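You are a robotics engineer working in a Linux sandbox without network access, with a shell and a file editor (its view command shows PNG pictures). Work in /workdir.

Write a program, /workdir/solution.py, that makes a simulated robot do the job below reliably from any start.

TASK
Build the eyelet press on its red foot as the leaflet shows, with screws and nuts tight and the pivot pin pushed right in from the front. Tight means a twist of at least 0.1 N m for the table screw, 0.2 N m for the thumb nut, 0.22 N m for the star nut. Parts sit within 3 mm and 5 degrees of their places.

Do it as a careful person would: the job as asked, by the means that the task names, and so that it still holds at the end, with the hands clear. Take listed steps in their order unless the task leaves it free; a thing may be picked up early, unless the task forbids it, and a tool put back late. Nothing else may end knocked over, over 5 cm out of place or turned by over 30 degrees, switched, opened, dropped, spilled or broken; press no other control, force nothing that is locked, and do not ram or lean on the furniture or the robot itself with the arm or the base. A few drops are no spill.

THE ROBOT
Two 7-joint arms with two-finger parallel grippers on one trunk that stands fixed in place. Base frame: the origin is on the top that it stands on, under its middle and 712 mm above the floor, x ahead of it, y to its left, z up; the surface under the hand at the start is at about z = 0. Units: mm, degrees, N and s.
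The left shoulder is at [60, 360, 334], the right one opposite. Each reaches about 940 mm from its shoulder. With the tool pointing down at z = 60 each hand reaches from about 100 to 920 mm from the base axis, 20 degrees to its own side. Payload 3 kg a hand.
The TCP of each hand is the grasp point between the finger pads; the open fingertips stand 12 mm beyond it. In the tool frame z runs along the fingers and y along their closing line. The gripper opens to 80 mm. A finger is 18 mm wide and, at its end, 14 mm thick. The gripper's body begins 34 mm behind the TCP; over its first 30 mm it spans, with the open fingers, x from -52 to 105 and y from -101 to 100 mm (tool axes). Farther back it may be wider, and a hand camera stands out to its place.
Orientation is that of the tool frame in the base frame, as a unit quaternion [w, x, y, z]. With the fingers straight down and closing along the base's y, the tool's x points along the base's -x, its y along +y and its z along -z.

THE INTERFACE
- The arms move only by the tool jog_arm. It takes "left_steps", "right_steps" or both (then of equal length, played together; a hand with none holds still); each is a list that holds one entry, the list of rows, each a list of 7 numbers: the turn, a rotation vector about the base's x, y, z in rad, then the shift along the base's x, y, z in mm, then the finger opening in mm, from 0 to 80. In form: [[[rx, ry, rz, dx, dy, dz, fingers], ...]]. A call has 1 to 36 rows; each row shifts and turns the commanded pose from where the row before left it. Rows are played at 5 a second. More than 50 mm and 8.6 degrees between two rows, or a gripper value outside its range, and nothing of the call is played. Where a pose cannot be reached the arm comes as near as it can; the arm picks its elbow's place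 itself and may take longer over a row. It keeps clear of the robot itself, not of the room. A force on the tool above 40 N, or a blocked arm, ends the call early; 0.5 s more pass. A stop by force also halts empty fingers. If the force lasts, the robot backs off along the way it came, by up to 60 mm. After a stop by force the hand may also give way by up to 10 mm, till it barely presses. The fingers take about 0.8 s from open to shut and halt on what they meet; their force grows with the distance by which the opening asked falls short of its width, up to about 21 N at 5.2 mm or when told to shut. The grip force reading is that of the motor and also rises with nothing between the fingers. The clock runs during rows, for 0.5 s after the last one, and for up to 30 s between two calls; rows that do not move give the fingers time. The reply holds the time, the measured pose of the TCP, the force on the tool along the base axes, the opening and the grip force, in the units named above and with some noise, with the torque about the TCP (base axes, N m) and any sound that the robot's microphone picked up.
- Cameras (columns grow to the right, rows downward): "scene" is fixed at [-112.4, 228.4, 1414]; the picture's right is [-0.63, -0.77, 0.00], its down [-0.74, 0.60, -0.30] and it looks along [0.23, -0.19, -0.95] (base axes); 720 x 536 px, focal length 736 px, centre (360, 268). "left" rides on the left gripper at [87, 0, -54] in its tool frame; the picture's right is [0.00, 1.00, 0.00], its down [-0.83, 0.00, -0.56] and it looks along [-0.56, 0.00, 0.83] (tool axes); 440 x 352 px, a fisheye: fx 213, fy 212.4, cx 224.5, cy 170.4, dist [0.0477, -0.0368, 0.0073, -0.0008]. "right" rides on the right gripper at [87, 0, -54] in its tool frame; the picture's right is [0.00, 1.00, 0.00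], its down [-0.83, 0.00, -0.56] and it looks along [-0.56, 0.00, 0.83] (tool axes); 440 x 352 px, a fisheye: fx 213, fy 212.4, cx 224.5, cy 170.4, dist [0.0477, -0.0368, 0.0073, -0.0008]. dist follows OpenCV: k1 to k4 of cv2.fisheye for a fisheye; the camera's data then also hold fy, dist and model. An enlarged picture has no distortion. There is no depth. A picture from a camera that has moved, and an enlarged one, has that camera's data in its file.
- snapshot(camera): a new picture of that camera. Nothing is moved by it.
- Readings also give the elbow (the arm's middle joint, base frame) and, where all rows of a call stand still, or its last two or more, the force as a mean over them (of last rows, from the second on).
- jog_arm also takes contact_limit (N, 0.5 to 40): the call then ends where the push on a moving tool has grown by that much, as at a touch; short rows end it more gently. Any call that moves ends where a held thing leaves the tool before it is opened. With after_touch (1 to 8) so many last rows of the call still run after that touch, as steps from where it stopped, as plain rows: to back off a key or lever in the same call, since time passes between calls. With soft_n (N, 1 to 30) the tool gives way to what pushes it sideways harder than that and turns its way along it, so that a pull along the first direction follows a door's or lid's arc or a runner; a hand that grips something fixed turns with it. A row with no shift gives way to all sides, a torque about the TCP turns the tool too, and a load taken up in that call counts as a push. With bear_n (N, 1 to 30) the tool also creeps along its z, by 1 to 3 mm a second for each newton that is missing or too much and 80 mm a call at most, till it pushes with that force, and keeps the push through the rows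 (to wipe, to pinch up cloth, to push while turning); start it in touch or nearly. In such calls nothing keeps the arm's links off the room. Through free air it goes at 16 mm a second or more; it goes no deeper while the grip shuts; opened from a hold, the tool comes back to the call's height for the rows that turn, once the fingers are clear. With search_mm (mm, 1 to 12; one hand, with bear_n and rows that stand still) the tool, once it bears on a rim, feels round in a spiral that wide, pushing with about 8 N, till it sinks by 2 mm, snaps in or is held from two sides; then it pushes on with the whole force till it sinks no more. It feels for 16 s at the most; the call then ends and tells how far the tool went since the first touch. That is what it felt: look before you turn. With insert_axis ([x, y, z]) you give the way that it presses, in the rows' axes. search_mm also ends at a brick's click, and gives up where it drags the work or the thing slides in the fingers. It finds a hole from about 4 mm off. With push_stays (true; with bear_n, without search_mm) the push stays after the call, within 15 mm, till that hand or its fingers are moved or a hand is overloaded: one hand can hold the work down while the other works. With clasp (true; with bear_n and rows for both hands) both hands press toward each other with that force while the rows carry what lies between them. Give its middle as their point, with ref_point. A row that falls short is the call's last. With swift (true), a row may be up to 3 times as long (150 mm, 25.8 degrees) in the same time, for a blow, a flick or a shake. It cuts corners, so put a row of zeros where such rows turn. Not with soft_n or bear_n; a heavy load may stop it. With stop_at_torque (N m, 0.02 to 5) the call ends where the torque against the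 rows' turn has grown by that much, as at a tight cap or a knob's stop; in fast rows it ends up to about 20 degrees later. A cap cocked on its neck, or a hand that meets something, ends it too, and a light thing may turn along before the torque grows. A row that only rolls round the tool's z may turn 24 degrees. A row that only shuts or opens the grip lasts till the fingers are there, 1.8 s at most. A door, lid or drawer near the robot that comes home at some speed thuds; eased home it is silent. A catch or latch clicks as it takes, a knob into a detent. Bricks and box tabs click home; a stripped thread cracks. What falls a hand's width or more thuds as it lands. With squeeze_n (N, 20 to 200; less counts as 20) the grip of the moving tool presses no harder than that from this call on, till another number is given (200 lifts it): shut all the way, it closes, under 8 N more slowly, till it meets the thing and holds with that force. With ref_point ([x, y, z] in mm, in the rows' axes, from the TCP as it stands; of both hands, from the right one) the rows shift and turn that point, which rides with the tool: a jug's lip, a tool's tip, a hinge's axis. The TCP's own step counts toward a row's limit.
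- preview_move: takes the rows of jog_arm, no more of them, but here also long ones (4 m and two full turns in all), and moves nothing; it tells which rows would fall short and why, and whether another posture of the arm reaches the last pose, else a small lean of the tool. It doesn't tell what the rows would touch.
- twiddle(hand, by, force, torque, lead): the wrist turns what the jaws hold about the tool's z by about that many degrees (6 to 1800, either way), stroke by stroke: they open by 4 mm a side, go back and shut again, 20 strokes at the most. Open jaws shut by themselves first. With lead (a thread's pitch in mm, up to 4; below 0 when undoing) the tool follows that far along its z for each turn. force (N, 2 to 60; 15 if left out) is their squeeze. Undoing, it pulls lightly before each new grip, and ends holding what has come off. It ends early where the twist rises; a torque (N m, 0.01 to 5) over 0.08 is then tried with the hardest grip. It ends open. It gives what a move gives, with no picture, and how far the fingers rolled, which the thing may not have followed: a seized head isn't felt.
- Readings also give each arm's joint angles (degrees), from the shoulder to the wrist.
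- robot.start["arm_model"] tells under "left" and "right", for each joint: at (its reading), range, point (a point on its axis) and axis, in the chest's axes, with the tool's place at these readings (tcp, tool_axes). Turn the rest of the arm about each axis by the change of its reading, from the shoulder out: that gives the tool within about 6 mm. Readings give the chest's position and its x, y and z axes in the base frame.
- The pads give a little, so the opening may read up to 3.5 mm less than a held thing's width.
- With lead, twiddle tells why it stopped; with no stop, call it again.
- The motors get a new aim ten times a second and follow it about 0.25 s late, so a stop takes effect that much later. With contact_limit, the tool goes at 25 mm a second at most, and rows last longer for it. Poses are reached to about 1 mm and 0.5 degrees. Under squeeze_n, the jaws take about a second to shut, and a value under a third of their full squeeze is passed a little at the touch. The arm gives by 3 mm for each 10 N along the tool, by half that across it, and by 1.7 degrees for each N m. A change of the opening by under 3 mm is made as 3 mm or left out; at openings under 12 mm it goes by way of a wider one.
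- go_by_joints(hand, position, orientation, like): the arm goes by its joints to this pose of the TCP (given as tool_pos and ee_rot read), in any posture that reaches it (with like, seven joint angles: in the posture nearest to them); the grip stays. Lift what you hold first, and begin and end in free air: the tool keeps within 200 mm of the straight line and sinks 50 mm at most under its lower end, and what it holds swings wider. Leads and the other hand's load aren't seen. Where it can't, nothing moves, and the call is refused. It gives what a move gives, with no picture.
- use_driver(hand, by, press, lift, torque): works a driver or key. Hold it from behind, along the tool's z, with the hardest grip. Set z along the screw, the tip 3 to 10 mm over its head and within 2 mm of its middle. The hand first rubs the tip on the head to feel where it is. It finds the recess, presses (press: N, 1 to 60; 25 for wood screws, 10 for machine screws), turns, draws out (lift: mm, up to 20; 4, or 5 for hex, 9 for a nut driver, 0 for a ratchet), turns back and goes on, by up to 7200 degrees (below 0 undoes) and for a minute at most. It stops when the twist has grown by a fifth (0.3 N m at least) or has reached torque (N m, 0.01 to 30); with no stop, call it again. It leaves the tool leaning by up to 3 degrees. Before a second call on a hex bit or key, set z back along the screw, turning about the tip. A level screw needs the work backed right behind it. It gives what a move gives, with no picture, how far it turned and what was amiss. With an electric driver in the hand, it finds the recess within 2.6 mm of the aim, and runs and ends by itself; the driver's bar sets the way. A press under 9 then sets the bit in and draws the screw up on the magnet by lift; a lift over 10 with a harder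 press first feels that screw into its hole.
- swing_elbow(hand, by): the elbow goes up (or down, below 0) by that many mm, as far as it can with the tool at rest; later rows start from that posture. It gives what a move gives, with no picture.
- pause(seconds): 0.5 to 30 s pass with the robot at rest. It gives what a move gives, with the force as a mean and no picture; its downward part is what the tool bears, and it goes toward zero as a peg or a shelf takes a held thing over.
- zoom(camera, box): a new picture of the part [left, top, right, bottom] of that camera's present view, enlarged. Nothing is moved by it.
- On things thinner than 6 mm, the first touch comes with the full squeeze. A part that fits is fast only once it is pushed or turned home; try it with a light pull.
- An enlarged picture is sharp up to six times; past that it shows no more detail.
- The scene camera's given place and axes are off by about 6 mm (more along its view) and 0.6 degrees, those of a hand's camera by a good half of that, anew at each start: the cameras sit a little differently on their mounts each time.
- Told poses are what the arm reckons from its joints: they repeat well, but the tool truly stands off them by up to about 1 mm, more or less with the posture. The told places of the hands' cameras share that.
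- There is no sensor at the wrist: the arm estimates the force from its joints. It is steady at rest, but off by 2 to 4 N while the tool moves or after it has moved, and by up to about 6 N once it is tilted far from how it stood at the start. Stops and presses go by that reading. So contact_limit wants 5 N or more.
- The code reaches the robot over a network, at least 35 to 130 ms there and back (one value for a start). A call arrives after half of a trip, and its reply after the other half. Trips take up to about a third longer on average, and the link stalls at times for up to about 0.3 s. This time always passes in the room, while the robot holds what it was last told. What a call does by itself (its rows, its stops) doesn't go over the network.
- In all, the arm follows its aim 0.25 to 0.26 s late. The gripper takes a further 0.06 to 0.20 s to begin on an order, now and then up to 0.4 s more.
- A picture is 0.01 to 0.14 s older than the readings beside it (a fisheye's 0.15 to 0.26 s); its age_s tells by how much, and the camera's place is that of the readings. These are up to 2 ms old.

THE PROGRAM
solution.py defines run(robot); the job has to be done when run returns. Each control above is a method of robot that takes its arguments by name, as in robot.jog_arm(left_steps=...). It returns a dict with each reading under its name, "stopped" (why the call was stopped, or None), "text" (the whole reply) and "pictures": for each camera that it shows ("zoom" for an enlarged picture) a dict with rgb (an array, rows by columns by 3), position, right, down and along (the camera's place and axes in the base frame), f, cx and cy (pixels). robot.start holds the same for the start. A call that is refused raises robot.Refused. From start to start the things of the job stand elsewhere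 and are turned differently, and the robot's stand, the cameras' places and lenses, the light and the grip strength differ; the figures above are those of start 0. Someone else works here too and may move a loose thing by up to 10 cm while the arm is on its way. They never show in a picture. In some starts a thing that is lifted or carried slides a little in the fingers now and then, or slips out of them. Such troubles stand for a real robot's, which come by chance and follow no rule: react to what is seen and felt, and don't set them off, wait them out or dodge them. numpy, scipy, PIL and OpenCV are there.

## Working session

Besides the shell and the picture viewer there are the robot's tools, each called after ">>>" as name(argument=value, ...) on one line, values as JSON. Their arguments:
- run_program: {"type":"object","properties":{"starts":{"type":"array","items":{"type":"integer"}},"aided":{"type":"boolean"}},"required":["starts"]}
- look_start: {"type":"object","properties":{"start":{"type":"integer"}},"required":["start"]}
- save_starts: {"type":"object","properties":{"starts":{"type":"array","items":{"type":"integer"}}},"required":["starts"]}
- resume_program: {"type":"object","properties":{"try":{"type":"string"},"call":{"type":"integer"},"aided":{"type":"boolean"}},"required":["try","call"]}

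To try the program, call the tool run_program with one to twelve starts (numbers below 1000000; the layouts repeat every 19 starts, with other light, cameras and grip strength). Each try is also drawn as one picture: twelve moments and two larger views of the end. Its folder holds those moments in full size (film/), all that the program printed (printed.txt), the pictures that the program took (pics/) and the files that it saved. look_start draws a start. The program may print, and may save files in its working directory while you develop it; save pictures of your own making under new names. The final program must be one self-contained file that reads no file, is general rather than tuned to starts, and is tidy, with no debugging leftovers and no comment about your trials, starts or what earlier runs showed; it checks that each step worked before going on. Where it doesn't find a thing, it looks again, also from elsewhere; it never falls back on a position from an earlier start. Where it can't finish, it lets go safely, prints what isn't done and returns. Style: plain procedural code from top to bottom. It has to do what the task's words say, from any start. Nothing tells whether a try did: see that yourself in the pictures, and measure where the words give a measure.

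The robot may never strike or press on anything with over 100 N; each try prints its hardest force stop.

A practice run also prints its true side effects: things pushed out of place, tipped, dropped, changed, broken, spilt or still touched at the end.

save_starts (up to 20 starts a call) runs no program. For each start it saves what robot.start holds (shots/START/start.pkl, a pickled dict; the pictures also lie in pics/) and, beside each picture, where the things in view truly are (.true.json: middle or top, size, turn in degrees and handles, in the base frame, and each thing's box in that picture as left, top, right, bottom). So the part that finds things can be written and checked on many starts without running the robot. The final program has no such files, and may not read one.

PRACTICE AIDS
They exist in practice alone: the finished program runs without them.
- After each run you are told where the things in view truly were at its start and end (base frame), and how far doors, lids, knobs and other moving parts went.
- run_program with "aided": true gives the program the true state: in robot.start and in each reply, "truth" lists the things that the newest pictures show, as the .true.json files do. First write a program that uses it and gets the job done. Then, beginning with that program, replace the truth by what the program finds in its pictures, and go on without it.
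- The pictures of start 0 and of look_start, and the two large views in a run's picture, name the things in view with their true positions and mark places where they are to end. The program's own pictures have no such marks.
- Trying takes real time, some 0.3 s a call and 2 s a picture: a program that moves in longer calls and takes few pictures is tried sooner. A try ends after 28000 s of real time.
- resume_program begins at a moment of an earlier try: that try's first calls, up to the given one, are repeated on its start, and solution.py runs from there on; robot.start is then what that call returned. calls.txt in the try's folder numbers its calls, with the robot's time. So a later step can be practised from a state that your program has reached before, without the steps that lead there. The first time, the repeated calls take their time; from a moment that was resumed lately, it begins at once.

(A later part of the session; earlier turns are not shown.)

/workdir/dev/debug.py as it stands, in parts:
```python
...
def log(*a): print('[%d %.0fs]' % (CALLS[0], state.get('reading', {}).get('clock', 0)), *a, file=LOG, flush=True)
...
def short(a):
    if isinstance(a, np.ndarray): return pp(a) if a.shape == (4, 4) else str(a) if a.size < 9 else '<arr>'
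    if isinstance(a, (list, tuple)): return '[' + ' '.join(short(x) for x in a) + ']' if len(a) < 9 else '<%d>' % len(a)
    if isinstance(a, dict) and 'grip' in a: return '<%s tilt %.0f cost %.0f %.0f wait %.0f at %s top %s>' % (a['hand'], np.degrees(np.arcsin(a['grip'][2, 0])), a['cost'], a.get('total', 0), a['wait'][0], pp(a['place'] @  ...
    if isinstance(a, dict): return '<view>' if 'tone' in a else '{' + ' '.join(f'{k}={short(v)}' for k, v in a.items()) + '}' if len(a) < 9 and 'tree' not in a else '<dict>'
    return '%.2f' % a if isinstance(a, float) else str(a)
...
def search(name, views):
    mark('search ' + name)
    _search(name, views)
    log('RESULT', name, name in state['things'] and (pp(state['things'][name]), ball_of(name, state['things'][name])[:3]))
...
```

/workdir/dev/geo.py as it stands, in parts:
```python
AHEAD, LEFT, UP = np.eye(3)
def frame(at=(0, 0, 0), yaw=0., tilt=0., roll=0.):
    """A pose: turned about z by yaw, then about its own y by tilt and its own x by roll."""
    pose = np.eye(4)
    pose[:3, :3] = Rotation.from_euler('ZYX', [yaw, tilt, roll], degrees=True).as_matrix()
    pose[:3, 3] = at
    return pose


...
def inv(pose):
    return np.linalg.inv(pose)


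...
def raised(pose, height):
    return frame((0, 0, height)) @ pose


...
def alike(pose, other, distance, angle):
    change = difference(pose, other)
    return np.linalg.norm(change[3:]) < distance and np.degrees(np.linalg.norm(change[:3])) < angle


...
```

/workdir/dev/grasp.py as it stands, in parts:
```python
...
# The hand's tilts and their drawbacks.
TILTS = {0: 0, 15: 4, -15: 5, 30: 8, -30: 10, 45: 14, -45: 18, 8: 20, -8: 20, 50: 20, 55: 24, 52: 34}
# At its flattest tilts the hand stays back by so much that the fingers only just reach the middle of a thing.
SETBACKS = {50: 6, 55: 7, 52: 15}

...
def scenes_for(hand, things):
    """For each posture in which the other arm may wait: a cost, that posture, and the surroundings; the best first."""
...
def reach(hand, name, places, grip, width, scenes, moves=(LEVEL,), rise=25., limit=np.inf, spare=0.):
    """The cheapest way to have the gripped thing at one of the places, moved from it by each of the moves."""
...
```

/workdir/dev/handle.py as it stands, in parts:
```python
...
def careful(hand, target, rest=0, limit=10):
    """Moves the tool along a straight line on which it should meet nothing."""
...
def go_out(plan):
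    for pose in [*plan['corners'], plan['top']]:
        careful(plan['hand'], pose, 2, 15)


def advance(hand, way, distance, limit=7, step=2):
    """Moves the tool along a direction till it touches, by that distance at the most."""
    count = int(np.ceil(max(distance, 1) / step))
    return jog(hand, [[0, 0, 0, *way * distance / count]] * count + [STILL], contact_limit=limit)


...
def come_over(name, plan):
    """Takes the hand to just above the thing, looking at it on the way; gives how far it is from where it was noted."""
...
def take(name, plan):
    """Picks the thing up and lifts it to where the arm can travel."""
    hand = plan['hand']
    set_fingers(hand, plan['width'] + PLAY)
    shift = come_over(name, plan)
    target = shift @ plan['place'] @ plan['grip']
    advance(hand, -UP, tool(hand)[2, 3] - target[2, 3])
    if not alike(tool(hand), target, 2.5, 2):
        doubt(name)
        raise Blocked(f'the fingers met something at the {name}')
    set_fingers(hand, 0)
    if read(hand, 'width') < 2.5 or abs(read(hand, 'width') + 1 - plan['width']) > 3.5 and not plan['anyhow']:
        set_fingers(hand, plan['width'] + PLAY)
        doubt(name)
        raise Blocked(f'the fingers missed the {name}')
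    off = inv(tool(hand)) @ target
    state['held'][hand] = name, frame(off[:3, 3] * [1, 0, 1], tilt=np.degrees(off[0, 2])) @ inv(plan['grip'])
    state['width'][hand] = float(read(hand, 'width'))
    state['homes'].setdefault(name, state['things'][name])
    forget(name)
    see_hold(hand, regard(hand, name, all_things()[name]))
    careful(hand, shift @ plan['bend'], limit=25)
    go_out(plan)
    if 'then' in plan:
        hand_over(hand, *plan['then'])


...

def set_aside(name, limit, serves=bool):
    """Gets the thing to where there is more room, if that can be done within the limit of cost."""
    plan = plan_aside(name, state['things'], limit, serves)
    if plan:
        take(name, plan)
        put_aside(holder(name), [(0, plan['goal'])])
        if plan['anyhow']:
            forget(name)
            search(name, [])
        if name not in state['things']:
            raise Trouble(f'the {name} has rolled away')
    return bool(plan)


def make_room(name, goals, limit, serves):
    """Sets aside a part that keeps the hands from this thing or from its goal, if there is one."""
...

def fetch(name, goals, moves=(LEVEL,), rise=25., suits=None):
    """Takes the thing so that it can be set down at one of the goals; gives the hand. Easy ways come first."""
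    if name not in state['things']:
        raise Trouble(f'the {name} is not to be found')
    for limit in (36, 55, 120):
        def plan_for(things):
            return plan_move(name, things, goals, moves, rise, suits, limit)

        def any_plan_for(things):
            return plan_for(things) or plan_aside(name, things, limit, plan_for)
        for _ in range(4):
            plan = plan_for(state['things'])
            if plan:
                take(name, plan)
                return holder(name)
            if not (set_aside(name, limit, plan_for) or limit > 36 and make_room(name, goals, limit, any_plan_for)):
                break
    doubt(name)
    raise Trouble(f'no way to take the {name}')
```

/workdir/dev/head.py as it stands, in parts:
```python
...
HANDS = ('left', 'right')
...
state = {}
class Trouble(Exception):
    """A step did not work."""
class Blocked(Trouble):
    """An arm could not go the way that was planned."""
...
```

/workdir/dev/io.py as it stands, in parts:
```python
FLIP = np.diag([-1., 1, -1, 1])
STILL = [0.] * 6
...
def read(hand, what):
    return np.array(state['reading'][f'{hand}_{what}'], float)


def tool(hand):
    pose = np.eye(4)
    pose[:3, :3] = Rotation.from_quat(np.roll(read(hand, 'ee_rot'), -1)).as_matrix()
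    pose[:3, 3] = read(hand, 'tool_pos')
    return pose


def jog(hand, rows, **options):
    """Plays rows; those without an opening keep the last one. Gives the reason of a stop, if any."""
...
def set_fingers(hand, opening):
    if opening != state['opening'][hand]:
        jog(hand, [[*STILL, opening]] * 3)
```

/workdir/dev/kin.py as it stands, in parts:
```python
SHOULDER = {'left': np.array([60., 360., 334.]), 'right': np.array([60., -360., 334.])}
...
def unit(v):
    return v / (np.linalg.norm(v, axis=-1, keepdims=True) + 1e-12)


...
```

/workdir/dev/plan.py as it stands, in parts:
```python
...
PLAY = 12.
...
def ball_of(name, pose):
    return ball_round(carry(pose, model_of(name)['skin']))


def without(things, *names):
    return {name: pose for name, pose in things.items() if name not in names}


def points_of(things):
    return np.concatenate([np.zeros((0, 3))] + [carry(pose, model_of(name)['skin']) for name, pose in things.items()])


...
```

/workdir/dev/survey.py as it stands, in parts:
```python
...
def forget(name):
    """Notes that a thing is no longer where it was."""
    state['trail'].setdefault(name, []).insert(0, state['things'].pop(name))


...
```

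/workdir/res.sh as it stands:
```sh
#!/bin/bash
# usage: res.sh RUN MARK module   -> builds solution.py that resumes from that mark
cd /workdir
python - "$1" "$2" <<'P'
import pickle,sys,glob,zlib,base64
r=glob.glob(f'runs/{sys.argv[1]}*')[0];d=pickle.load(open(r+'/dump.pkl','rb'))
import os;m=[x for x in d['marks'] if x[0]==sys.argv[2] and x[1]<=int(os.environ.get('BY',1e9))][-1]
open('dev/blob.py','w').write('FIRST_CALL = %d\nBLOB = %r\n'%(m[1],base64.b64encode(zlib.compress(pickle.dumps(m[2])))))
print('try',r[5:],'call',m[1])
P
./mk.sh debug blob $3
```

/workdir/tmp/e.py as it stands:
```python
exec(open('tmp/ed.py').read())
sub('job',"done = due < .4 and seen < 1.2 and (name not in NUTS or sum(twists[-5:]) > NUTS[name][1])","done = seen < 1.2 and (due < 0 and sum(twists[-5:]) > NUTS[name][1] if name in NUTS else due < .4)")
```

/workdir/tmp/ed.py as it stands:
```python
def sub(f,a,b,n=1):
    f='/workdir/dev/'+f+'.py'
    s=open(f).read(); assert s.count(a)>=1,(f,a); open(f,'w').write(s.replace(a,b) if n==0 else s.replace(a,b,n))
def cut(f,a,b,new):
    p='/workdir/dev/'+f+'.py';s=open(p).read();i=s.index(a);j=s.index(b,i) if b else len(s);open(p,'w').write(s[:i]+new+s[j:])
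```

```bash
cd /workdir && grep -E "found table|fit table" runs/036_start45/log.txt | head -12 | cut -c1-200; grep -E "found guide|slide guide|fit guide" runs/036_start54/log.txt | cut -c1-250 | head -30
```

```text
[133 85s]    found table (306.5 123.4 -0.2 | 82.4 0.0 0.0) 0.79* 0.39 0.38 0.36
[139 126s]    fit table [91]  d [-1.15 -0.39 -0.01] [-0.   -0.   -0.14] score 0.77 sight 1.00
[141 132s]    fit table [92]  d [ 0.08  0.23 -0.01] [-0.   -0.   -0.06] score 0.68 sight 0.61
[152 151s]    fit table [93]  d [ 6.27 -4.55  0.  ] [ 0.   -0.   -0.23] score 0.29 sight 0.64
[159 170s]    fit table [94]  d [-0.28 -0.58 -0.  ] [ 0.   -0.    0.16] score 0.18 sight 1.00
[250 203s]    found table (302.5 153.5 0.1 | 82.3 0.0 0.0) 0.75* 0.34 0.29 0.20
[256 225s]    fit table [170]  d [-1.2  -0.97  0.01] [ 0.   -0.   -0.18] score 0.68 sight 1.00
[258 231s]    fit table [171]  d [0.55 1.22 0.05] [ 0.   -0.   -0.06] score 0.72 sight 1.00
[267 243s]    fit table [172] hold d [ 0.29 -0.23  0.01] [0.01 0.12 0.14] score 0.68 sight 0.79
[273 255s]    fit table [173] hold d [ 0.03 -0.05 -0.08] [ 0.01 -0.05 -0.01] score 0.74 sight 0.79
[277 262s]    fit table [175] hold d [ 0.22 -0.12 -0.11] [ 0.01 -0.1   0.  ] score 0.75 sight 0.79
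[277 262s]    fit table [174, 175] hold d [ 0.2  -0.14 -0.02] [-0.01 -0.12  0.02] score 0.80 sight 1.59
[133 93s]    found guide (225.0 393.3 -0.6 | -141.1 0.0 -0.0) 0.64* 0.40 0.34 0.30
[832 1111s]    fit guide [302, 262, 278, 292]  d [ 0.17 -0.35 -0.  ] [0. 0. 0.] score 0.57 sight 3.00
[1090 1214s]    fit guide [522, 482, 498, 512]  d [ 0.17 -0.42 -0.  ] [0.   0.   0.03] score 0.58 sight 3.00
[1348 1317s]    fit guide [742, 702, 718, 732]  d [ 0.11 -0.34 -0.  ] [0.   0.   0.04] score 0.58 sight 3.00
[1606 1421s]    fit guide [962, 922, 938, 952]  d [ 0.1  -0.32 -0.  ] [ 0.    0.   -0.04] score 0.57 sight 3.00
[1864 1522s]    fit guide [1182, 1142, 1158, 1172]  d [ 0.2  -0.42 -0.  ] [0.   0.   0.01] score 0.56 sight 3.00
[2034 1590s] plan_slide guide <dict> 36  -> <left tilt 55 cost 23 0 wait -45 at (225.3 401.1 24.3 | 68.9 55.0 0.0) top [225. 401. 309.]> cpu 2.5
[2038 1623s]    fit guide [1352]  d [0. 0. 0.] [0. 0. 0.] score 0.00 sight 0.00
[2040 1635s] slide guide <left tilt 55 cost 23 0 wait -45 at (225.3 401.1 24.3 | 68.9 55.0 0.0) top [225. 401. 309.]> RAISED Blocked('the left hand was stopped: stopped in row 17 (left hand): the arm was blocked; the commanded pose is now the measure
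[2131 1681s]    fit guide [1403, 1363, 1379, 1393]  d [ 0.21 -0.49 -0.  ] [0.   0.   0.05] score 0.58 sight 3.00
[2215 1718s] plan_slide guide <dict> 36  -> None cpu 2.4
[2215 1718s] plan_slide guide <dict> 55  -> <left tilt 55 cost 43 0 wait -45 at (225.3 401.1 24.3 | 68.9 55.0 0.0) top [225. 401. 309.]> cpu 2.7
[2218 1753s]    fit guide [1498]  d [0. 0. 0.] [0. 0. 0.] score 0.00 sight 0.00
[2221 1765s]    fit guide [1499]  d [-1.46  0.11 -0.  ] [ 0.   -0.    0.22] score 0.60 sight 0.18
[2232 1785s]    fit guide [1500]  d [-0.61  2.    0.  ] [-0.    0.    1.85] score 0.18 sight 0.13
[2235 1800s] slide guide <left tilt 55 cost 43 0 wait -45 at (225.3 401.1 24.3 | 68.9 55.0 0.0) top [225. 401. 309.]> RAISED Trouble('the guide did not slide along')
[2325 1834s]    found guide (245.8 445.2 -0.9 | -139.0 0.0 -0.0) 0.61* 0.45 0.40 0.35
[2583 1944s]    fit guide [1771, 1732, 1748, 1761]  d [ 0.21 -0.1  -0.  ] [ 0.   -0.   -0.15] score 0.56 sight 3.11
[2841 2048s]    fit guide [1991, 1952, 1968, 1981]  d [ 0.03 -0.04  0.  ] [ 0.    0.   -0.13] score 0.55 sight 3.10
[3099 2158s]    fit guide [2211, 2172, 2188, 2201]  d [ 0.04 -0.02 -0.  ] [ 0.    0.   -0.16] score 0.56 sight 3.10
[3720 2892s]    fit guide [2486, 2447, 2463, 2476]  d [ 0.07 -0.01 -0.  ] [ 0.   -0.   -0.13] score 0.55 sight 3.10
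[3978 3002s]    fit guide [2706, 2667, 2683, 2696]  d [ 0.06  0.02 -0.  ] [ 0.    0.   -0.06] score 0.56 sight 3.10
[4160 3108s]    fit guide [2853, 2814, 2830, 2843]  d [ 0.05 -0.09 -0.  ] [ 0.   -0.   -0.08] score 0.55 sight 3.10
[4342 3216s]    fit guide [3000, 2961, 2977, 2990]  d [ 0.03  0.03 -0.  ] [ 0.   0.  -0.1] score 0.55 sight 3.10
[4600 3324s]    fit guide [3220, 3181, 3197, 3210]  d [ 0.01 -0.   -0.  ] [ 0.   -0.   -0.04] score 0.56 sight 3.10
[5107 3847s]    fit guide [3476, 3437, 3453, 3466]  d [-0.29  0.21  0.  ] [ 0.   -0.   -0.03] score 0.46 sight 3.04
[5365 3982s]    fit guide [3696, 3657, 3673, 3686]  d [ 0.03 -0.01 -0.  ] [ 0.   -0.   -0.04] score 0.54 sight 3.10
[5623 4113s]    fit guide [3916, 3877, 3893, 3906]  d [ 0.06 -0.05 -0.  ] [ 0.   -0.   -0.12] score 0.56 sight 3.10
[5881 4248s]    fit guide [4136, 4097, 4113, 4126]  d [ 0.08 -0.04 -0.  ] [ 0.   0.  -0.1] score 0.55 sight 3.10
[6139 4370s]    fit guide [4356, 4317, 4333, 4346]  d [ 0.16 -0.13 -0.  ] [ 0.    0.   -0.15] score 0.54 sight 3.10
```

```bash
cd /workdir && python - <<'E'
exec(open('tmp/ed.py').read())
sub('grasp',", 55: 24, 52: 34}",", 55: 24}")
sub('grasp',"{50: 6, 55: 7, 52: 15}","{50: 5, 55: 7}")
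sub('handle',"def fetch(",'''def draw_out(name):
    """Draws a low thing away from an arm's column, with the shut fingertips pressing on it. Tells if it did."""
    pose = state['things'][name]
    middle, skin = ball_of(name, pose)[:3], points_of({name: pose})
    away = min(((middle - SHOULDER[hand]) * [1, 1, 0] for hand in HANDS), key=np.linalg.norm)
    if np.linalg.norm(away) > 135 or skin[:, 2].max() > 24:
        return False
    spot = middle + unit(away) * np.clip(116 - np.linalg.norm(away), 0, 13)
    spot[2] = skin[np.linalg.norm((skin - spot)[:, :2], axis=1) < 14, 2].max(initial=0)
    press = inv(pose) @ frame(spot, np.degrees(np.arctan2(away[1], away[0])), 55) @ FLIP @ frame((9, 0, -12))
    moves = [inv(pose) @ frame(unit(away) * length) @ pose for length in (0, 25, 50)]
    plans = [reach(hand, name, [(0, pose)], press, 28, scenes_for(hand, without(state['things'], name)), moves) for hand in HANDS]
    if not any(plans):
        return False
    plan = min(filter(None, plans), key=lambda plan: plan['cost'])
    hand, pressing = plan['hand'], dict(bear_n=8, insert_axis=[0, 0, -1])
    log('DRAW', short(plan))
    set_fingers(hand, plan['width'] + PLAY)
    target = come_over(name, plan) @ pose @ press
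    set_fingers(hand, 0)
    advance(hand, -UP, (tool(hand) - target)[2, 3] + 1, 6)
    if not alike(tool(hand), target, 5, 2):
        raise Blocked(f'the fingertips did not get onto the {name}')
    jog(hand, [STILL] * 4, **pressing)
    jog(hand, [[0, 0, 0, *2 * unit(away)]] * 25, **pressing)
    state['things'][name] = frame((tool(hand) - target)[:3, 3] * [1, 1, 0]) @ state['things'][name]
    forget(name)
    careful(hand, raised(tool(hand), 25), 2, 20)
    careful(hand, plan['bend'])
    go_out(plan)
    look_again(name)
    return True


def fetch(''')
sub('handle',"""            forget(name)
            search(name, [])
        if name not in state['things']:
            raise Trouble(f'the {name} has rolled away')
""","""            forget(name)
            look_again(name)
""")
sub('handle',"def set_aside(",'''def look_again(name):
    search(name, [])
    if name not in state['things']:
        raise Trouble(f'the {name} is not where it was left')


def set_aside(''')
sub('handle',"limit > 36 and make_room(name, goals, limit, any_plan_for)):","limit > 36 and (draw_out(name) or make_room(name, goals, limit, any_plan_for))):")
sub('handle',"(36, 55, 120)","(36, 55, 100)")
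E
./res.sh 041_start73 "take_stock parts" e17
```

```text
try 041_start73 call 135
2409 /workdir/solution.py
```

>>> resume_program(try="041_start73", call=135)

```text
start 73: the program ran to its end; ended at 401 s after 126 calls; force stops 0; side effects: none; picture: runs/057_start73/film.png
truly, at the start (base frame, mm): press table middle [323.0, 282.0, 4.0], turned 124.0 degrees; eyelet anvil middle [428.0, 77.0, 17.0], turned 112.0 degrees; edge guide middle [224.0, 393.0, 9.0], turned -141.0 degrees; spacer tube middle [239.0, 264.0, 30.0], turned 70.0 degrees; press arm middle [465.0, 346.0, 39.0], turned 13.0 degrees; return spring middle [211.0, 324.0, 13.0], turned -15.0 degrees; press ram middle [412.0, -221.0, 52.0], turned -87.0 degrees; press lever middle [307.0, -88.0, 16.0], turned 121.0 degrees; pivot pin middle [316.0, -224.0, 20.0], turned -87.0 degrees; table screw middle [404.0, -76.0, 19.0], turned -87.0 degrees; table screw middle [406.0, -119.0, 19.0], turned -87.0 degrees; thumb nut middle [265.0, 11.0, 8.0], turned -84.0 degrees; star nut middle [159.0, -151.0, 8.0], turned -98.0 degrees; desk fan vanes middle [414.0, 543.0, 265.0], turned to 0.0 degrees (shut 0.0, open 180.0); leaflet middle [573.0, 9.0, 133.0], turned -85.0 degrees; desk fan middle [455.0, 551.0, 200.0], turned -80.0 degrees
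truly, at the end (base frame, mm): press table middle [323.0, 282.0, 4.0], turned 124.0 degrees; eyelet anvil middle [428.0, 77.0, 17.0], turned 112.0 degrees; edge guide middle [224.0, 393.0, 9.0], turned -141.0 degrees; spacer tube middle [239.0, 264.0, 30.0], turned 70.0 degrees; press arm middle [465.0, 346.0, 39.0], turned 13.0 degrees; clamp collar middle [83.0, 467.0, 4.0], turned -74.0 degrees; return spring middle [211.0, 324.0, 13.0], turned -15.0 degrees; press ram middle [412.0, -221.0, 52.0], turned -87.0 degrees; press lever middle [307.0, -88.0, 16.0], turned 121.0 degrees; pivot pin middle [316.0, -224.0, 20.0], turned -87.0 degrees; table screw middle [404.0, -76.0, 19.0], turned -87.0 degrees; table screw middle [406.0, -119.0, 19.0], turned -87.0 degrees; thumb nut middle [265.0, 11.0, 8.0], turned -84.0 degrees; star nut middle [159.0, -151.0, 8.0], turned -98.0 degrees; cross screwdriver middle [207.0, 74.0, 15.0], turned -88.0 degrees; leaflet middle [573.0, 9.0, 133.0], turned -85.0 degrees
truly, parts that move: desk fan vanes turns from 0 (shut) to 180 (open) degrees: 0 at the start, 0 to 0 on the way, 0 at the end; desk fan speed dial turns from 0 (shut) to 120 (open) degrees: 0 at the start, 0 to 0 on the way, 0 at the end
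collar 109.19804361326153 the collar is not where it was left
```

```bash
cd /workdir && cat runs/057_start73/log.txt | cut -c1-250 | head -90
```

```text
[135 95s] plan_move collar <dict> <24> [(0.0 0.0 0.0 | 0.0 0.0 0.0)] 25.50 <function firm at 0x7fabf62c1d00> 36  -> None cpu 1.0
[135 95s] plan_move collar <dict> <32> {limit=36 anyhow=False} -> None cpu 1.3
[135 95s] plan_move collar <dict> <24> [(0.0 0.0 0.0 | 0.0 0.0 0.0)] 25.50 <function firm at 0x7fabf62c1d00> 55  -> None cpu 1.0
[135 95s] plan_move collar <dict> <32> {limit=55 anyhow=False} -> None cpu 1.3
[135 95s] DRAW <left tilt 55 cost 28 0 wait -45 at (86.3 477.8 22.3 | 77.4 55.0 0.0) top [122. 513. 307.]>
[142 112s]    fit collar [0]  d [ 0.06  0.17 -0.  ] [0. 0. 0.] score 0.59 sight 1.00
[146 128s]    fit collar [1]  d [-0.89  0.6   0.01] [ 0. -0. -0.] score 0.69 sight 1.00
[151 136s]   > jog_arm stopped in row 15 (left hand): the force on the tool changed by as much as was asked; the commanded pose now lies on the row's line, as far along as the tool got
[158 163s] MARK search collar
[169 182s]    found collar (86.8 477.6 -0.6 | 0.0 -0.0 0.0) 0.17
[169 182s] EXAMINE collar [ 92.7  518.21   4.01] views 2 4 0.29 (87.4 476.3 9.6 | -0.0 -1.1 2.3) 0.14 (87.3 477.9 0.0 | 0.0 -0.0 0.0)
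[183 206s]    found collar (325.5 15.1 25.3 | -0.0 0.0 -0.0) 0.06 0.05 0.03 0.00 0.00
[183 206s]    found collar (377.1 47.0 -0.0 | 0.0 -0.0 -0.0) 0.15 0.01 0.01
[183 206s]    found collar (313.6 22.5 18.1 | -0.0 -0.0 -0.0) 0.06 0.03 0.02 0.00
[183 206s]    found collar (300.8 8.8 19.8 | 0.0 -0.0 0.0) 0.03 0.03 0.00 0.00
[183 206s] EXAMINE collar [332.81  47.73 106.  ] views 5 7 0.15 (331.6 46.5 102.0 | -90.0 -0.0 -0.0) 0.15 (332.9 48.1 116.0 | -90.0 -0.0 -0.0)
[183 206s] RESULT collar ('(87.4 476.3 9.6 | 64.0 -2.6 -0.0)', array([ 87.35, 476.1 ,  13.57]))
[183 206s] plan_move collar <dict> <24> [(0.0 0.0 0.0 | 0.0 0.0 0.0)] 25.50 <function firm at 0x7fabf62c1d00> 55  -> None cpu 0.9
[183 206s] plan_move collar <dict> <32> {limit=55 anyhow=False} -> None cpu 1.8
[183 206s] plan_move collar <dict> <32> {limit=55 anyhow=True} -> None cpu 1.8
[183 206s] DRAW <left tilt 58 cost 11 0 wait -45 at (88.4 480.6 32.4 | 76.7 55.0 0.0) top [122. 624. 161.]>
[190 228s]    fit collar [8]  d [-2.99 -3.52  0.01] [ 0. -0.  0.] score 0.43 sight 1.00
[193 237s]    fit collar [9]  d [-1.67 -3.85 -0.  ] [ 0. -0.  0.] score 0.35 sight 1.00
[202 264s] MARK search collar
[213 283s]    found collar (86.6 476.7 0.9 | 0.0 -0.0 -0.0) 0.16
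[213 283s] EXAMINE collar [ 94.63 515.86  13.58] views 10 12 0.65 (81.4 467.7 0.2 | 0.1 0.2 0.6) 0.19 (87.0 475.0 0.0 | 0.0 -0.0 0.0)
[213 283s] RESULT collar ('(81.4 467.7 0.2 | 110.1 -0.7 -0.0)', array([ 81.4 , 467.62,   4.18]))
[213 283s] plan_move collar <dict> <24> [(0.0 0.0 0.0 | 0.0 0.0 0.0)] 25.50 <function firm at 0x7fabf62c1d00> 55  -> None cpu 1.0
[213 283s] plan_move collar <dict> <32> {limit=55 anyhow=False} -> None cpu 1.3
[213 283s] plan_move collar <dict> <32> {limit=55 anyhow=True} -> None cpu 1.8
[213 283s] DRAW <left tilt 56 cost 27 0 wait -45 at (83.5 478.4 22.6 | 78.8 55.0 -0.0) top [119. 514. 308.]>
[218 298s]    fit collar [13]  d [ 2.55 -0.85 -0.  ] [-0.  0.  0.] score 0.59 sight 1.00
[222 313s]    fit collar [14]  d [-0.9   0.57  0.  ] [ 0. -0. -0.] score 0.66 sight 1.00
[230 325s]   > jog_arm stopped in row 15 (left hand): the force on the tool changed by as much as was asked; the commanded pose now lies on the row's line, as far along as the tool got
[237 352s] MARK search collar
[248 371s]    found collar (86.7 478.0 -0.6 | -0.0 -0.0 -0.0) 0.22
[248 371s] EXAMINE collar [ 92.77 516.37   4.18] views 15 17 0.21 (86.8 478.3 0.0 | -0.1 -0.0 0.0) 0.16 (86.2 476.1 0.9 | 0.2 1.2 2.9)
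[260 394s]    found collar (361.2 27.3 23.8 | -0.0 0.0 -0.0) 0.07 0.06 0.02 0.02 0.00 0.00
[260 394s]    found collar (377.4 47.8 1.1 | 0.0 -0.0 -0.0) 0.11 0.03 0.00
[260 394s]    found collar (325.5 12.1 18.8 | -0.0 0.0 -0.0) 0.05 0.03 0.01 0.00
[260 394s]    found collar (323.7 10.3 19.7 | 0.0 -0.0 0.0) 0.04 0.03 0.02 0.00
[260 394s] EXAMINE collar [332.81  47.73 106.  ] views 18 20 0.19 (334.3 47.3 109.0 | -90.0 -0.0 -0.0) 0.14 (333.0 47.7 116.0 | -90.0 -0.0 -0.0)
[260 394s] RESULT collar False
[261 401s] MARK end
[261 401s] real 185 cpu 36
```

```bash
cd /workdir && wc -l dev/*.py && cat mk.sh res.sh && cat dev/handle.py
```

```text
     2 dev/blob.py
    59 dev/body.py
    10 dev/data.py
    93 dev/debug.py
   121 dev/drive.py
    42 dev/drop.py
    28 dev/e1.py
    22 dev/e10.py
    34 dev/e11.py
    19 dev/e12.py
    31 dev/e13.py
    14 dev/e14.py
    25 dev/e15.py
    40 dev/e16.py
    16 dev/e17.py
    19 dev/e18.py
    33 dev/e2.py
    38 dev/e3.py
    29 dev/e4.py
    16 dev/e5.py
    13 dev/e6.py
    14 dev/e7.py
    16 dev/e8.py
    96 dev/e9.py
   144 dev/find.py
   112 dev/fit.py
    47 dev/geo.py
   231 dev/grasp.py
   346 dev/handle.py
    25 dev/head.py
    54 dev/io.py
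   286 dev/job.py
    80 dev/kin.py
    89 dev/mod.py
    58 dev/off.py
    25 dev/offl.py
    15 dev/offsee.py
    82 dev/parts.py
   223 dev/plan.py
   120 dev/see.py
    10 dev/showshots.py
     1 dev/step.py
   243 dev/survey.py
     8 dev/t1.py
    10 dev/t2.py
    11 dev/watch.py
    75 dev/xlib.py
    44 dev/y.py
  3169 total
#!/bin/bash
# usage: mk.sh extra...   (modules appended after the final ones)
cd /workdir/dev
out=/workdir/solution.py; : > $out
first=1
for m in head geo kin mod parts fit see body io plan find survey grasp handle drive job "$@"; do
  [ -f $m.py ] || continue
  [ $first = 1 ] || printf '\n\n' >> $out
  first=0; cat $m.py >> $out
done
python -c "exec(open('$out').read(),{'open':lambda *a:None})" && wc -l $out
#!/bin/bash
# usage: res.sh RUN MARK module   -> builds solution.py that resumes from that mark
cd /workdir
python - "$1" "$2" <<'P'
import pickle,sys,glob,zlib,base64
r=glob.glob(f'runs/{sys.argv[1]}*')[0];d=pickle.load(open(r+'/dump.pkl','rb'))
import os;m=[x for x in d['marks'] if x[0]==sys.argv[2] and x[1]<=int(os.environ.get('BY',1e9))][-1]
open('dev/blob.py','w').write('FIRST_CALL = %d\nBLOB = %r\n'%(m[1],base64.b64encode(zlib.compress(pickle.dumps(m[2])))))
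print('try',r[5:],'call',m[1])
P
./mk.sh debug blob $3
BACKED_OFF = frame((0, 0, -90))


def confirm(name, views, spread=(3, .2, .01, 2)):
    """Sets a thing's pose by the views if they bear it out. Gives None if it isn't in sight."""
    if not views:
        return None
    pose, score, sight = settle(name, state['things'][name], views, spread)
    if score > .25 and sight > .1:
        state['things'][name] = pose
        return True
    return False if sight > .3 else None


def seen_shift(hand, base, point):
    """How the hand's camera sees a standing thing shifted from its noted pose, near a point on it."""
    pose = state['things'][base]
    return settle(base, pose, pictures(hand, point, 50) + regard(hand, base, pose), (1, .1, .01, .3))[0] @ inv(pose)


def go_to_top(plan):
    hand, other = plan['hand'], OTHER[plan['hand']]
    state['tried'] = hand, plan['place'] @ plan['grip']
    if np.abs(plan['wait'] - read(other, 'joint angles')).max() > 10:
        try:
            travel(other, plan['wait'])
        except Trouble:
            park(hand)
            travel(other, plan['wait'])
    travel(hand, plan['joints'])
    state['plans'][hand] = plan
    careful(hand, plan['top'], 2)


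def careful(hand, target, rest=0, limit=10):
    """Moves the tool along a straight line on which it should meet nothing."""
    for _ in range(2):
        stopped = glide(hand, target, 5, rest, contact_limit=limit)
        if stopped:
            raise Blocked(f'the {hand} hand was stopped: {stopped}')
        if alike(tool(hand), target, 4, 3):
            return
    raise Blocked(f'the {hand} hand fell short')


def go_in(plan, bend):
    for pose in [*plan['corners'], bend]:
        careful(plan['hand'], pose, 2)


def go_out(plan):
    for pose in [*plan['corners'], plan['top']]:
        careful(plan['hand'], pose, 2, 15)


def advance(hand, way, distance, limit=7, step=2):
    """Moves the tool along a direction till it touches, by that distance at the most."""
    count = int(np.ceil(max(distance, 1) / step))
    return jog(hand, [[0, 0, 0, *way * distance / count]] * count + [STILL], contact_limit=limit)


def holder(name):
    return next((hand for hand, (held, _) in state['held'].items() if held == name), None)


def fit_hold(hand, views, spread):
    """How the thing sits in the fingers, as the views show it, and the score. The spread's z is the way down."""
    name, hold = state['held'][hand]
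    pose = tool(hand)
    plumb = pose @ frame(tilt=np.degrees(np.arctan2(-pose[2, 0], -pose[2, 2])))
    seen, score, sight = settle(name, pose @ hold, views, spread, about=plumb)
    return inv(pose) @ seen, score * (sight > .15)


def see_hold(hand, views, spread=(1, .4, .1, .3, .5, .5)):
    state['held'][hand] = state['held'][hand][0], fit_hold(hand, views, spread)[0]


def slipped_out(hand):
    return hand in state['held'] and abs(read(hand, 'width') - state['width'][hand]) > 5


def check_hold(hand, more=()):
    """Makes sure that the thing is still held, and sees whether it has slid."""
    name, hold = state['held'][hand]
    if slipped_out(hand):
        raise Trouble(f'the {name} has left the fingers')
    views = regard(hand, name, tool(hand) @ hold) + list(more)
    slid, score = fit_hold(hand, views, (.7, .3, 6, .3, 2.5, .3))
    if not alike(slid, hold, 1.2, 2) and score > fit_hold(hand, views, (.5, .3, .2, .3, .5, .3))[1] + .06:
        log('SLID', name, pp(slid @ inv(hold)))
        state['held'][hand] = name, slid
    return views


def meeting(name, grips):
    """A pose in the air at which both hands can have these grips on the thing, and their postures just before it."""
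    around, (left, right), options = surroundings(state['things'], np.zeros((0, 4)), 100.), map(grips.get, HANDS), []
    across, squared = unit((right - left)[:3, 2]), np.eye(4)
    ahead = unit(np.cross(across, .01 * left[:3, 0] - (left + right)[:3, 2]))
    squared[:3, :3] = ahead, across, np.cross(ahead, across)
    for y, tilt, z, x, yaw, roll in product((0, -120, 120), (0, 40, -40, 90, -90), (330, 420, 250), (400, 330, 260), (0, 25, -25), (0, 20, -20)):
        pose = frame((x, y, z), yaw, 0, roll) @ frame(tilt=tilt) @ squared @ frame((left + right)[:3, 3] / -2)
        ways = {hand: pose @ grip @ np.array([BACKED_OFF, LEVEL]) for hand, grip in grips.items()}
        balls = {hand: np.concatenate(carry_balls(way, np.r_[hand_balls(60), [[0, 0, -200, 70]]])) for hand, way in ways.items()}
        every = np.concatenate([load_balls(name, pose), *balls.values()])
        if min(room_gaps(every, around), ball_gaps(every, STAND)) > 30:
            costs, postures = zip(*[posture_for(hand, ways[hand], dict(around, others=np.r_[around['others'], balls[OTHER[hand]]]))
                                    for hand in HANDS])
            options.append((sum(costs), pose, dict(zip(HANDS, postures))))
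            if min(map(first, options)) < len(options) / 6:
                break
    cost, pose, postures = min(options, key=first, default=(np.inf, None, None))
    if cost == np.inf:
        raise Trouble(f'no room to pass the {name} from hand to hand')
    log('meeting', cost, len(options), *postures.values())
    return pose, postures


def hand_over(giver, grip, width):
    """Passes the held thing to the other hand, which takes it with the given grip."""
    taker, name, own = OTHER[giver], state['held'][giver][0], inv(state['held'][giver][1])
    pose, postures = meeting(name, {giver: own, taker: grip})
    set_fingers(taker, width + PLAY)
    park(taker)
    for hand in (giver, taker):
        travel(hand, postures[hand])
    careful(giver, pose @ own, 2)
    see_hold(giver, check_hold(giver, regard(taker, name, pose)), (1.5, .5, 1.5, 1, 2, 1))
    target = tool(giver) @ state['held'][giver][1] @ grip
    try:
        careful(taker, target @ frame((0, 0, -40)))
        line_up(taker, target @ frame((0, 0, -40)), .5)
        careful(taker, target, 2)
        set_fingers(taker, 0)
        if abs(read(taker, 'width') + 1 - width) > 5:
            raise Trouble(f'the second hand missed the {name}')
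    except Trouble:
        set_fingers(taker, width + PLAY)
        careful(taker, target @ BACKED_OFF, 2)
        raise
    state['held'][taker], state['width'][taker] = (name, inv(grip)), float(read(taker, 'width'))
    del state['held'][giver]
    set_fingers(giver, state['width'][giver] + 1 + PLAY)
    careful(giver, tool(giver) @ BACKED_OFF, 2, 15)
    see_hold(taker, check_hold(taker, regard(giver, name, pose)), (1, .5, 1, 1, 2, 1))
    park(giver)


def come_over(name, plan):
    """Takes the hand to just above the thing, looking at it on the way; gives how far it is from where it was noted."""
    hand, before = plan['hand'], state['things'][name]
    go_to_top(plan)
    views = regard(hand, name, before)
    verdicts = [confirm(name, views)]
    if False not in verdicts:
        go_in(plan, state['things'][name] @ inv(before) @ plan['bend'])
        close = regard(hand, name, state['things'][name])
        verdicts.append(confirm(name, close))
    if False in verdicts or True not in verdicts:
        doubt(name)
        raise Trouble(f'the {name} is not where it was')
    if name in LYING:
        confirm(name, views + close, (1.5, 2, 1, 1))
    shift = state['things'][name] @ inv(before)
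    line_up(hand, shift @ plan['bend'], .6)
    return shift


def take(name, plan):
    """Picks the thing up and lifts it to where the arm can travel."""
    hand = plan['hand']
    set_fingers(hand, plan['width'] + PLAY)
    shift = come_over(name, plan)
    target = shift @ plan['place'] @ plan['grip']
    advance(hand, -UP, tool(hand)[2, 3] - target[2, 3])
    if not alike(tool(hand), target, 2.5, 2):
        doubt(name)
        raise Blocked(f'the fingers met something at the {name}')
    set_fingers(hand, 0)
    if read(hand, 'width') < 2.5 or abs(read(hand, 'width') + 1 - plan['width']) > 3.5 and not plan['anyhow']:
        set_fingers(hand, plan['width'] + PLAY)
        doubt(name)
        raise Blocked(f'the fingers missed the {name}')
    off = inv(tool(hand)) @ target
    state['held'][hand] = name, frame(off[:3, 3] * [1, 0, 1], tilt=np.degrees(off[0, 2])) @ inv(plan['grip'])
    state['width'][hand] = float(read(hand, 'width'))
    state['homes'].setdefault(name, state['things'][name])
    forget(name)
    see_hold(hand, regard(hand, name, all_things()[name]))
    careful(hand, shift @ plan['bend'], limit=25)
    go_out(plan)
    if 'then' in plan:
        hand_over(hand, *plan['then'])


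def bring(hand, goals, moves=(LEVEL,), rise=25.):
    """Carries the held thing to the given height over one of the goals; gives the plan."""
    name, hold = state['held'][hand]
    plan = reach(hand, name, goals, inv(hold), state['width'][hand], scenes_for(hand, state['things']), moves, rise, spare=2)
    if not plan:
        raise NoWay(f'no way to set the {name} down as it is held')
    go_to_top(plan)
    check_hold(hand)
    go_in(plan, plan['bend'] @ hold @ inv(state['held'][hand][1]))
    return plan


def let_go(hand):
    name, hold = state['held'].pop(hand)
    state['things'][name] = tool(hand) @ hold
    set_fingers(hand, min(80., state['width'][hand] + 1 + PLAY))


def withdraw(plan, name):
    """Takes the open hand away and gives its pictures of the thing from the way."""
    hand = plan['hand']
    careful(hand, raised(tool(hand), plan['bend'][2, 3] - tool(hand)[2, 3]), 2, 15)
    views = regard(hand, name, state['things'][name])
    go_out(plan)
    return views + regard(hand, name, state['things'][name])


def set_down(hand, goals):
    """Stands the held thing on the top, at one of the goals."""
    plan, name = bring(hand, goals), state['held'][hand][0]
    advance(hand, -UP, (tool(hand) @ state['held'][hand][1] - plan['place'])[2, 3] + 3, 6)
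    let_go(hand)
    state['things'][name][2, 3] = plan['place'][2, 3]
    if confirm(name, withdraw(plan, name), (3, .2, .01, 7)) is False:
        forget(name)
        raise Trouble(f'the {name} did not stay where it was put')


def in_holder(name):
    """Whether the part still sits in its own holder in the tray."""
    return name in TRAY_PLACES and name not in state['trail']


def plan_aside(name, things, limit, serves=bool):
    """A way to lift the thing to a free place that serves, or None. One that has been lost may also be moved just as it lies."""
    for anyhow in () if in_holder(name) else (False, True)[:1 + (name in state['trail'])]:
        goals = free_places(name, things, anyhow)
        for _ in range(5):
            plan = plan_move(name, things, goals, limit=limit, anyhow=anyhow)
            if not plan:
                break
            if serves({**things, name: plan['goal']}):
                return plan
            goals = [row for row in goals if not any(alike(row[1], pose, 1, 1) for _, pose in equals(name, plan['goal']))] or goals
    return None


def put_aside(hand, wanted=()):
    """Sets the held thing down where it is wanted or else at any free place, upright if it can be."""
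    name = state['held'][hand][0]
    set_down(hand, [*wanted, *[(cost + 30 + 15 * lying, place) for lying in (False, True)
                               for cost, place in free_places(name, state['things'], lying)]])


def look_again(name):
    search(name, [])
    if name not in state['things']:
        raise Trouble(f'the {name} is not where it was left')


def set_aside(name, limit, serves=bool):
    """Gets the thing to where there is more room, if that can be done within the limit of cost."""
    plan = plan_aside(name, state['things'], limit, serves)
    if plan:
        take(name, plan)
        put_aside(holder(name), [(0, plan['goal'])])
        if plan['anyhow']:
            forget(name)
            look_again(name)
    return bool(plan)


def make_room(name, goals, limit, serves):
    """Sets aside a part that keeps the hands from this thing or from its goal, if there is one."""
    things = state['things']
    own = cKDTree(np.concatenate([points_of({name: pose}) for _, pose in [(0, things[name]), *goals[:1]]]))
    near = {other: own.query(points_of({other: pose}))[0].min() for other, pose in without(things, name, *state['placed']).items()
            if other in SEATS and not in_holder(other)}
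    for count in (1, 2):
        for one, *more in combinations(sorted((other for other in near if near[other] < 120), key=near.get)[:4], count):
            def freed(layout):
                return serves(without(layout, *more))
            if freed(without(things, one)) and set_aside(one, limit, freed):
                return True
    return False


def draw_out(name):
    """Draws a low thing away from an arm's column, with the shut fingertips pressing on it. Tells if it did."""
    pose = state['things'][name]
    middle, skin = ball_of(name, pose)[:3], points_of({name: pose})
    away = min(((middle - SHOULDER[hand]) * [1, 1, 0] for hand in HANDS), key=np.linalg.norm)
    if np.linalg.norm(away) > 135 or skin[:, 2].max() > 24:
        return False
    spot = middle + unit(away) * np.clip(116 - np.linalg.norm(away), 0, 13)
    spot[2] = skin[np.linalg.norm((skin - spot)[:, :2], axis=1) < 14, 2].max(initial=0)
    press = inv(pose) @ frame(spot, np.degrees(np.arctan2(away[1], away[0])), 55) @ FLIP @ frame((9, 0, -12))
    moves = [inv(pose) @ frame(unit(away) * length) @ pose for length in (0, 25, 50)]
    plans = [reach(hand, name, [(0, pose)], press, 28, scenes_for(hand, without(state['things'], name)), moves) for hand in HANDS]
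    if not any(plans):
        return False
    plan = min(filter(None, plans), key=lambda plan: plan['cost'])
    hand, pressing = plan['hand'], dict(bear_n=8, insert_axis=[0, 0, -1])
    log('DRAW', short(plan))
    set_fingers(hand, plan['width'] + PLAY)
    target = come_over(name, plan) @ pose @ press
    set_fingers(hand, 0)
    advance(hand, -UP, (tool(hand) - target)[2, 3] + 1, 6)
    if not alike(tool(hand), target, 5, 2):
        raise Blocked(f'the fingertips did not get onto the {name}')
    jog(hand, [STILL] * 4, **pressing)
    jog(hand, [[0, 0, 0, *2 * unit(away)]] * 25, **pressing)
    state['things'][name] = frame((tool(hand) - target)[:3, 3] * [1, 1, 0]) @ state['things'][name]
    forget(name)
    careful(hand, raised(tool(hand), 25), 2, 20)
    careful(hand, plan['bend'])
    go_out(plan)
    look_again(name)
    return True


def fetch(name, goals, moves=(LEVEL,), rise=25., suits=None):
    """Takes the thing so that it can be set down at one of the goals; gives the hand. Easy ways come first."""
    if name not in state['things']:
        raise Trouble(f'the {name} is not to be found')
    for limit in (36, 55, 100):
        def plan_for(things):
            return plan_move(name, things, goals, moves, rise, suits, limit)

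        def any_plan_for(things):
            return plan_for(things) or plan_aside(name, things, limit, plan_for)
        for _ in range(4):
            plan = plan_for(state['things'])
            if plan:
                take(name, plan)
                return holder(name)
            if not (set_aside(name, limit, plan_for) or limit > 36 and (draw_out(name) or make_room(name, goals, limit, any_plan_for))):
                break
    doubt(name)
    raise Trouble(f'no way to take the {name}')
```

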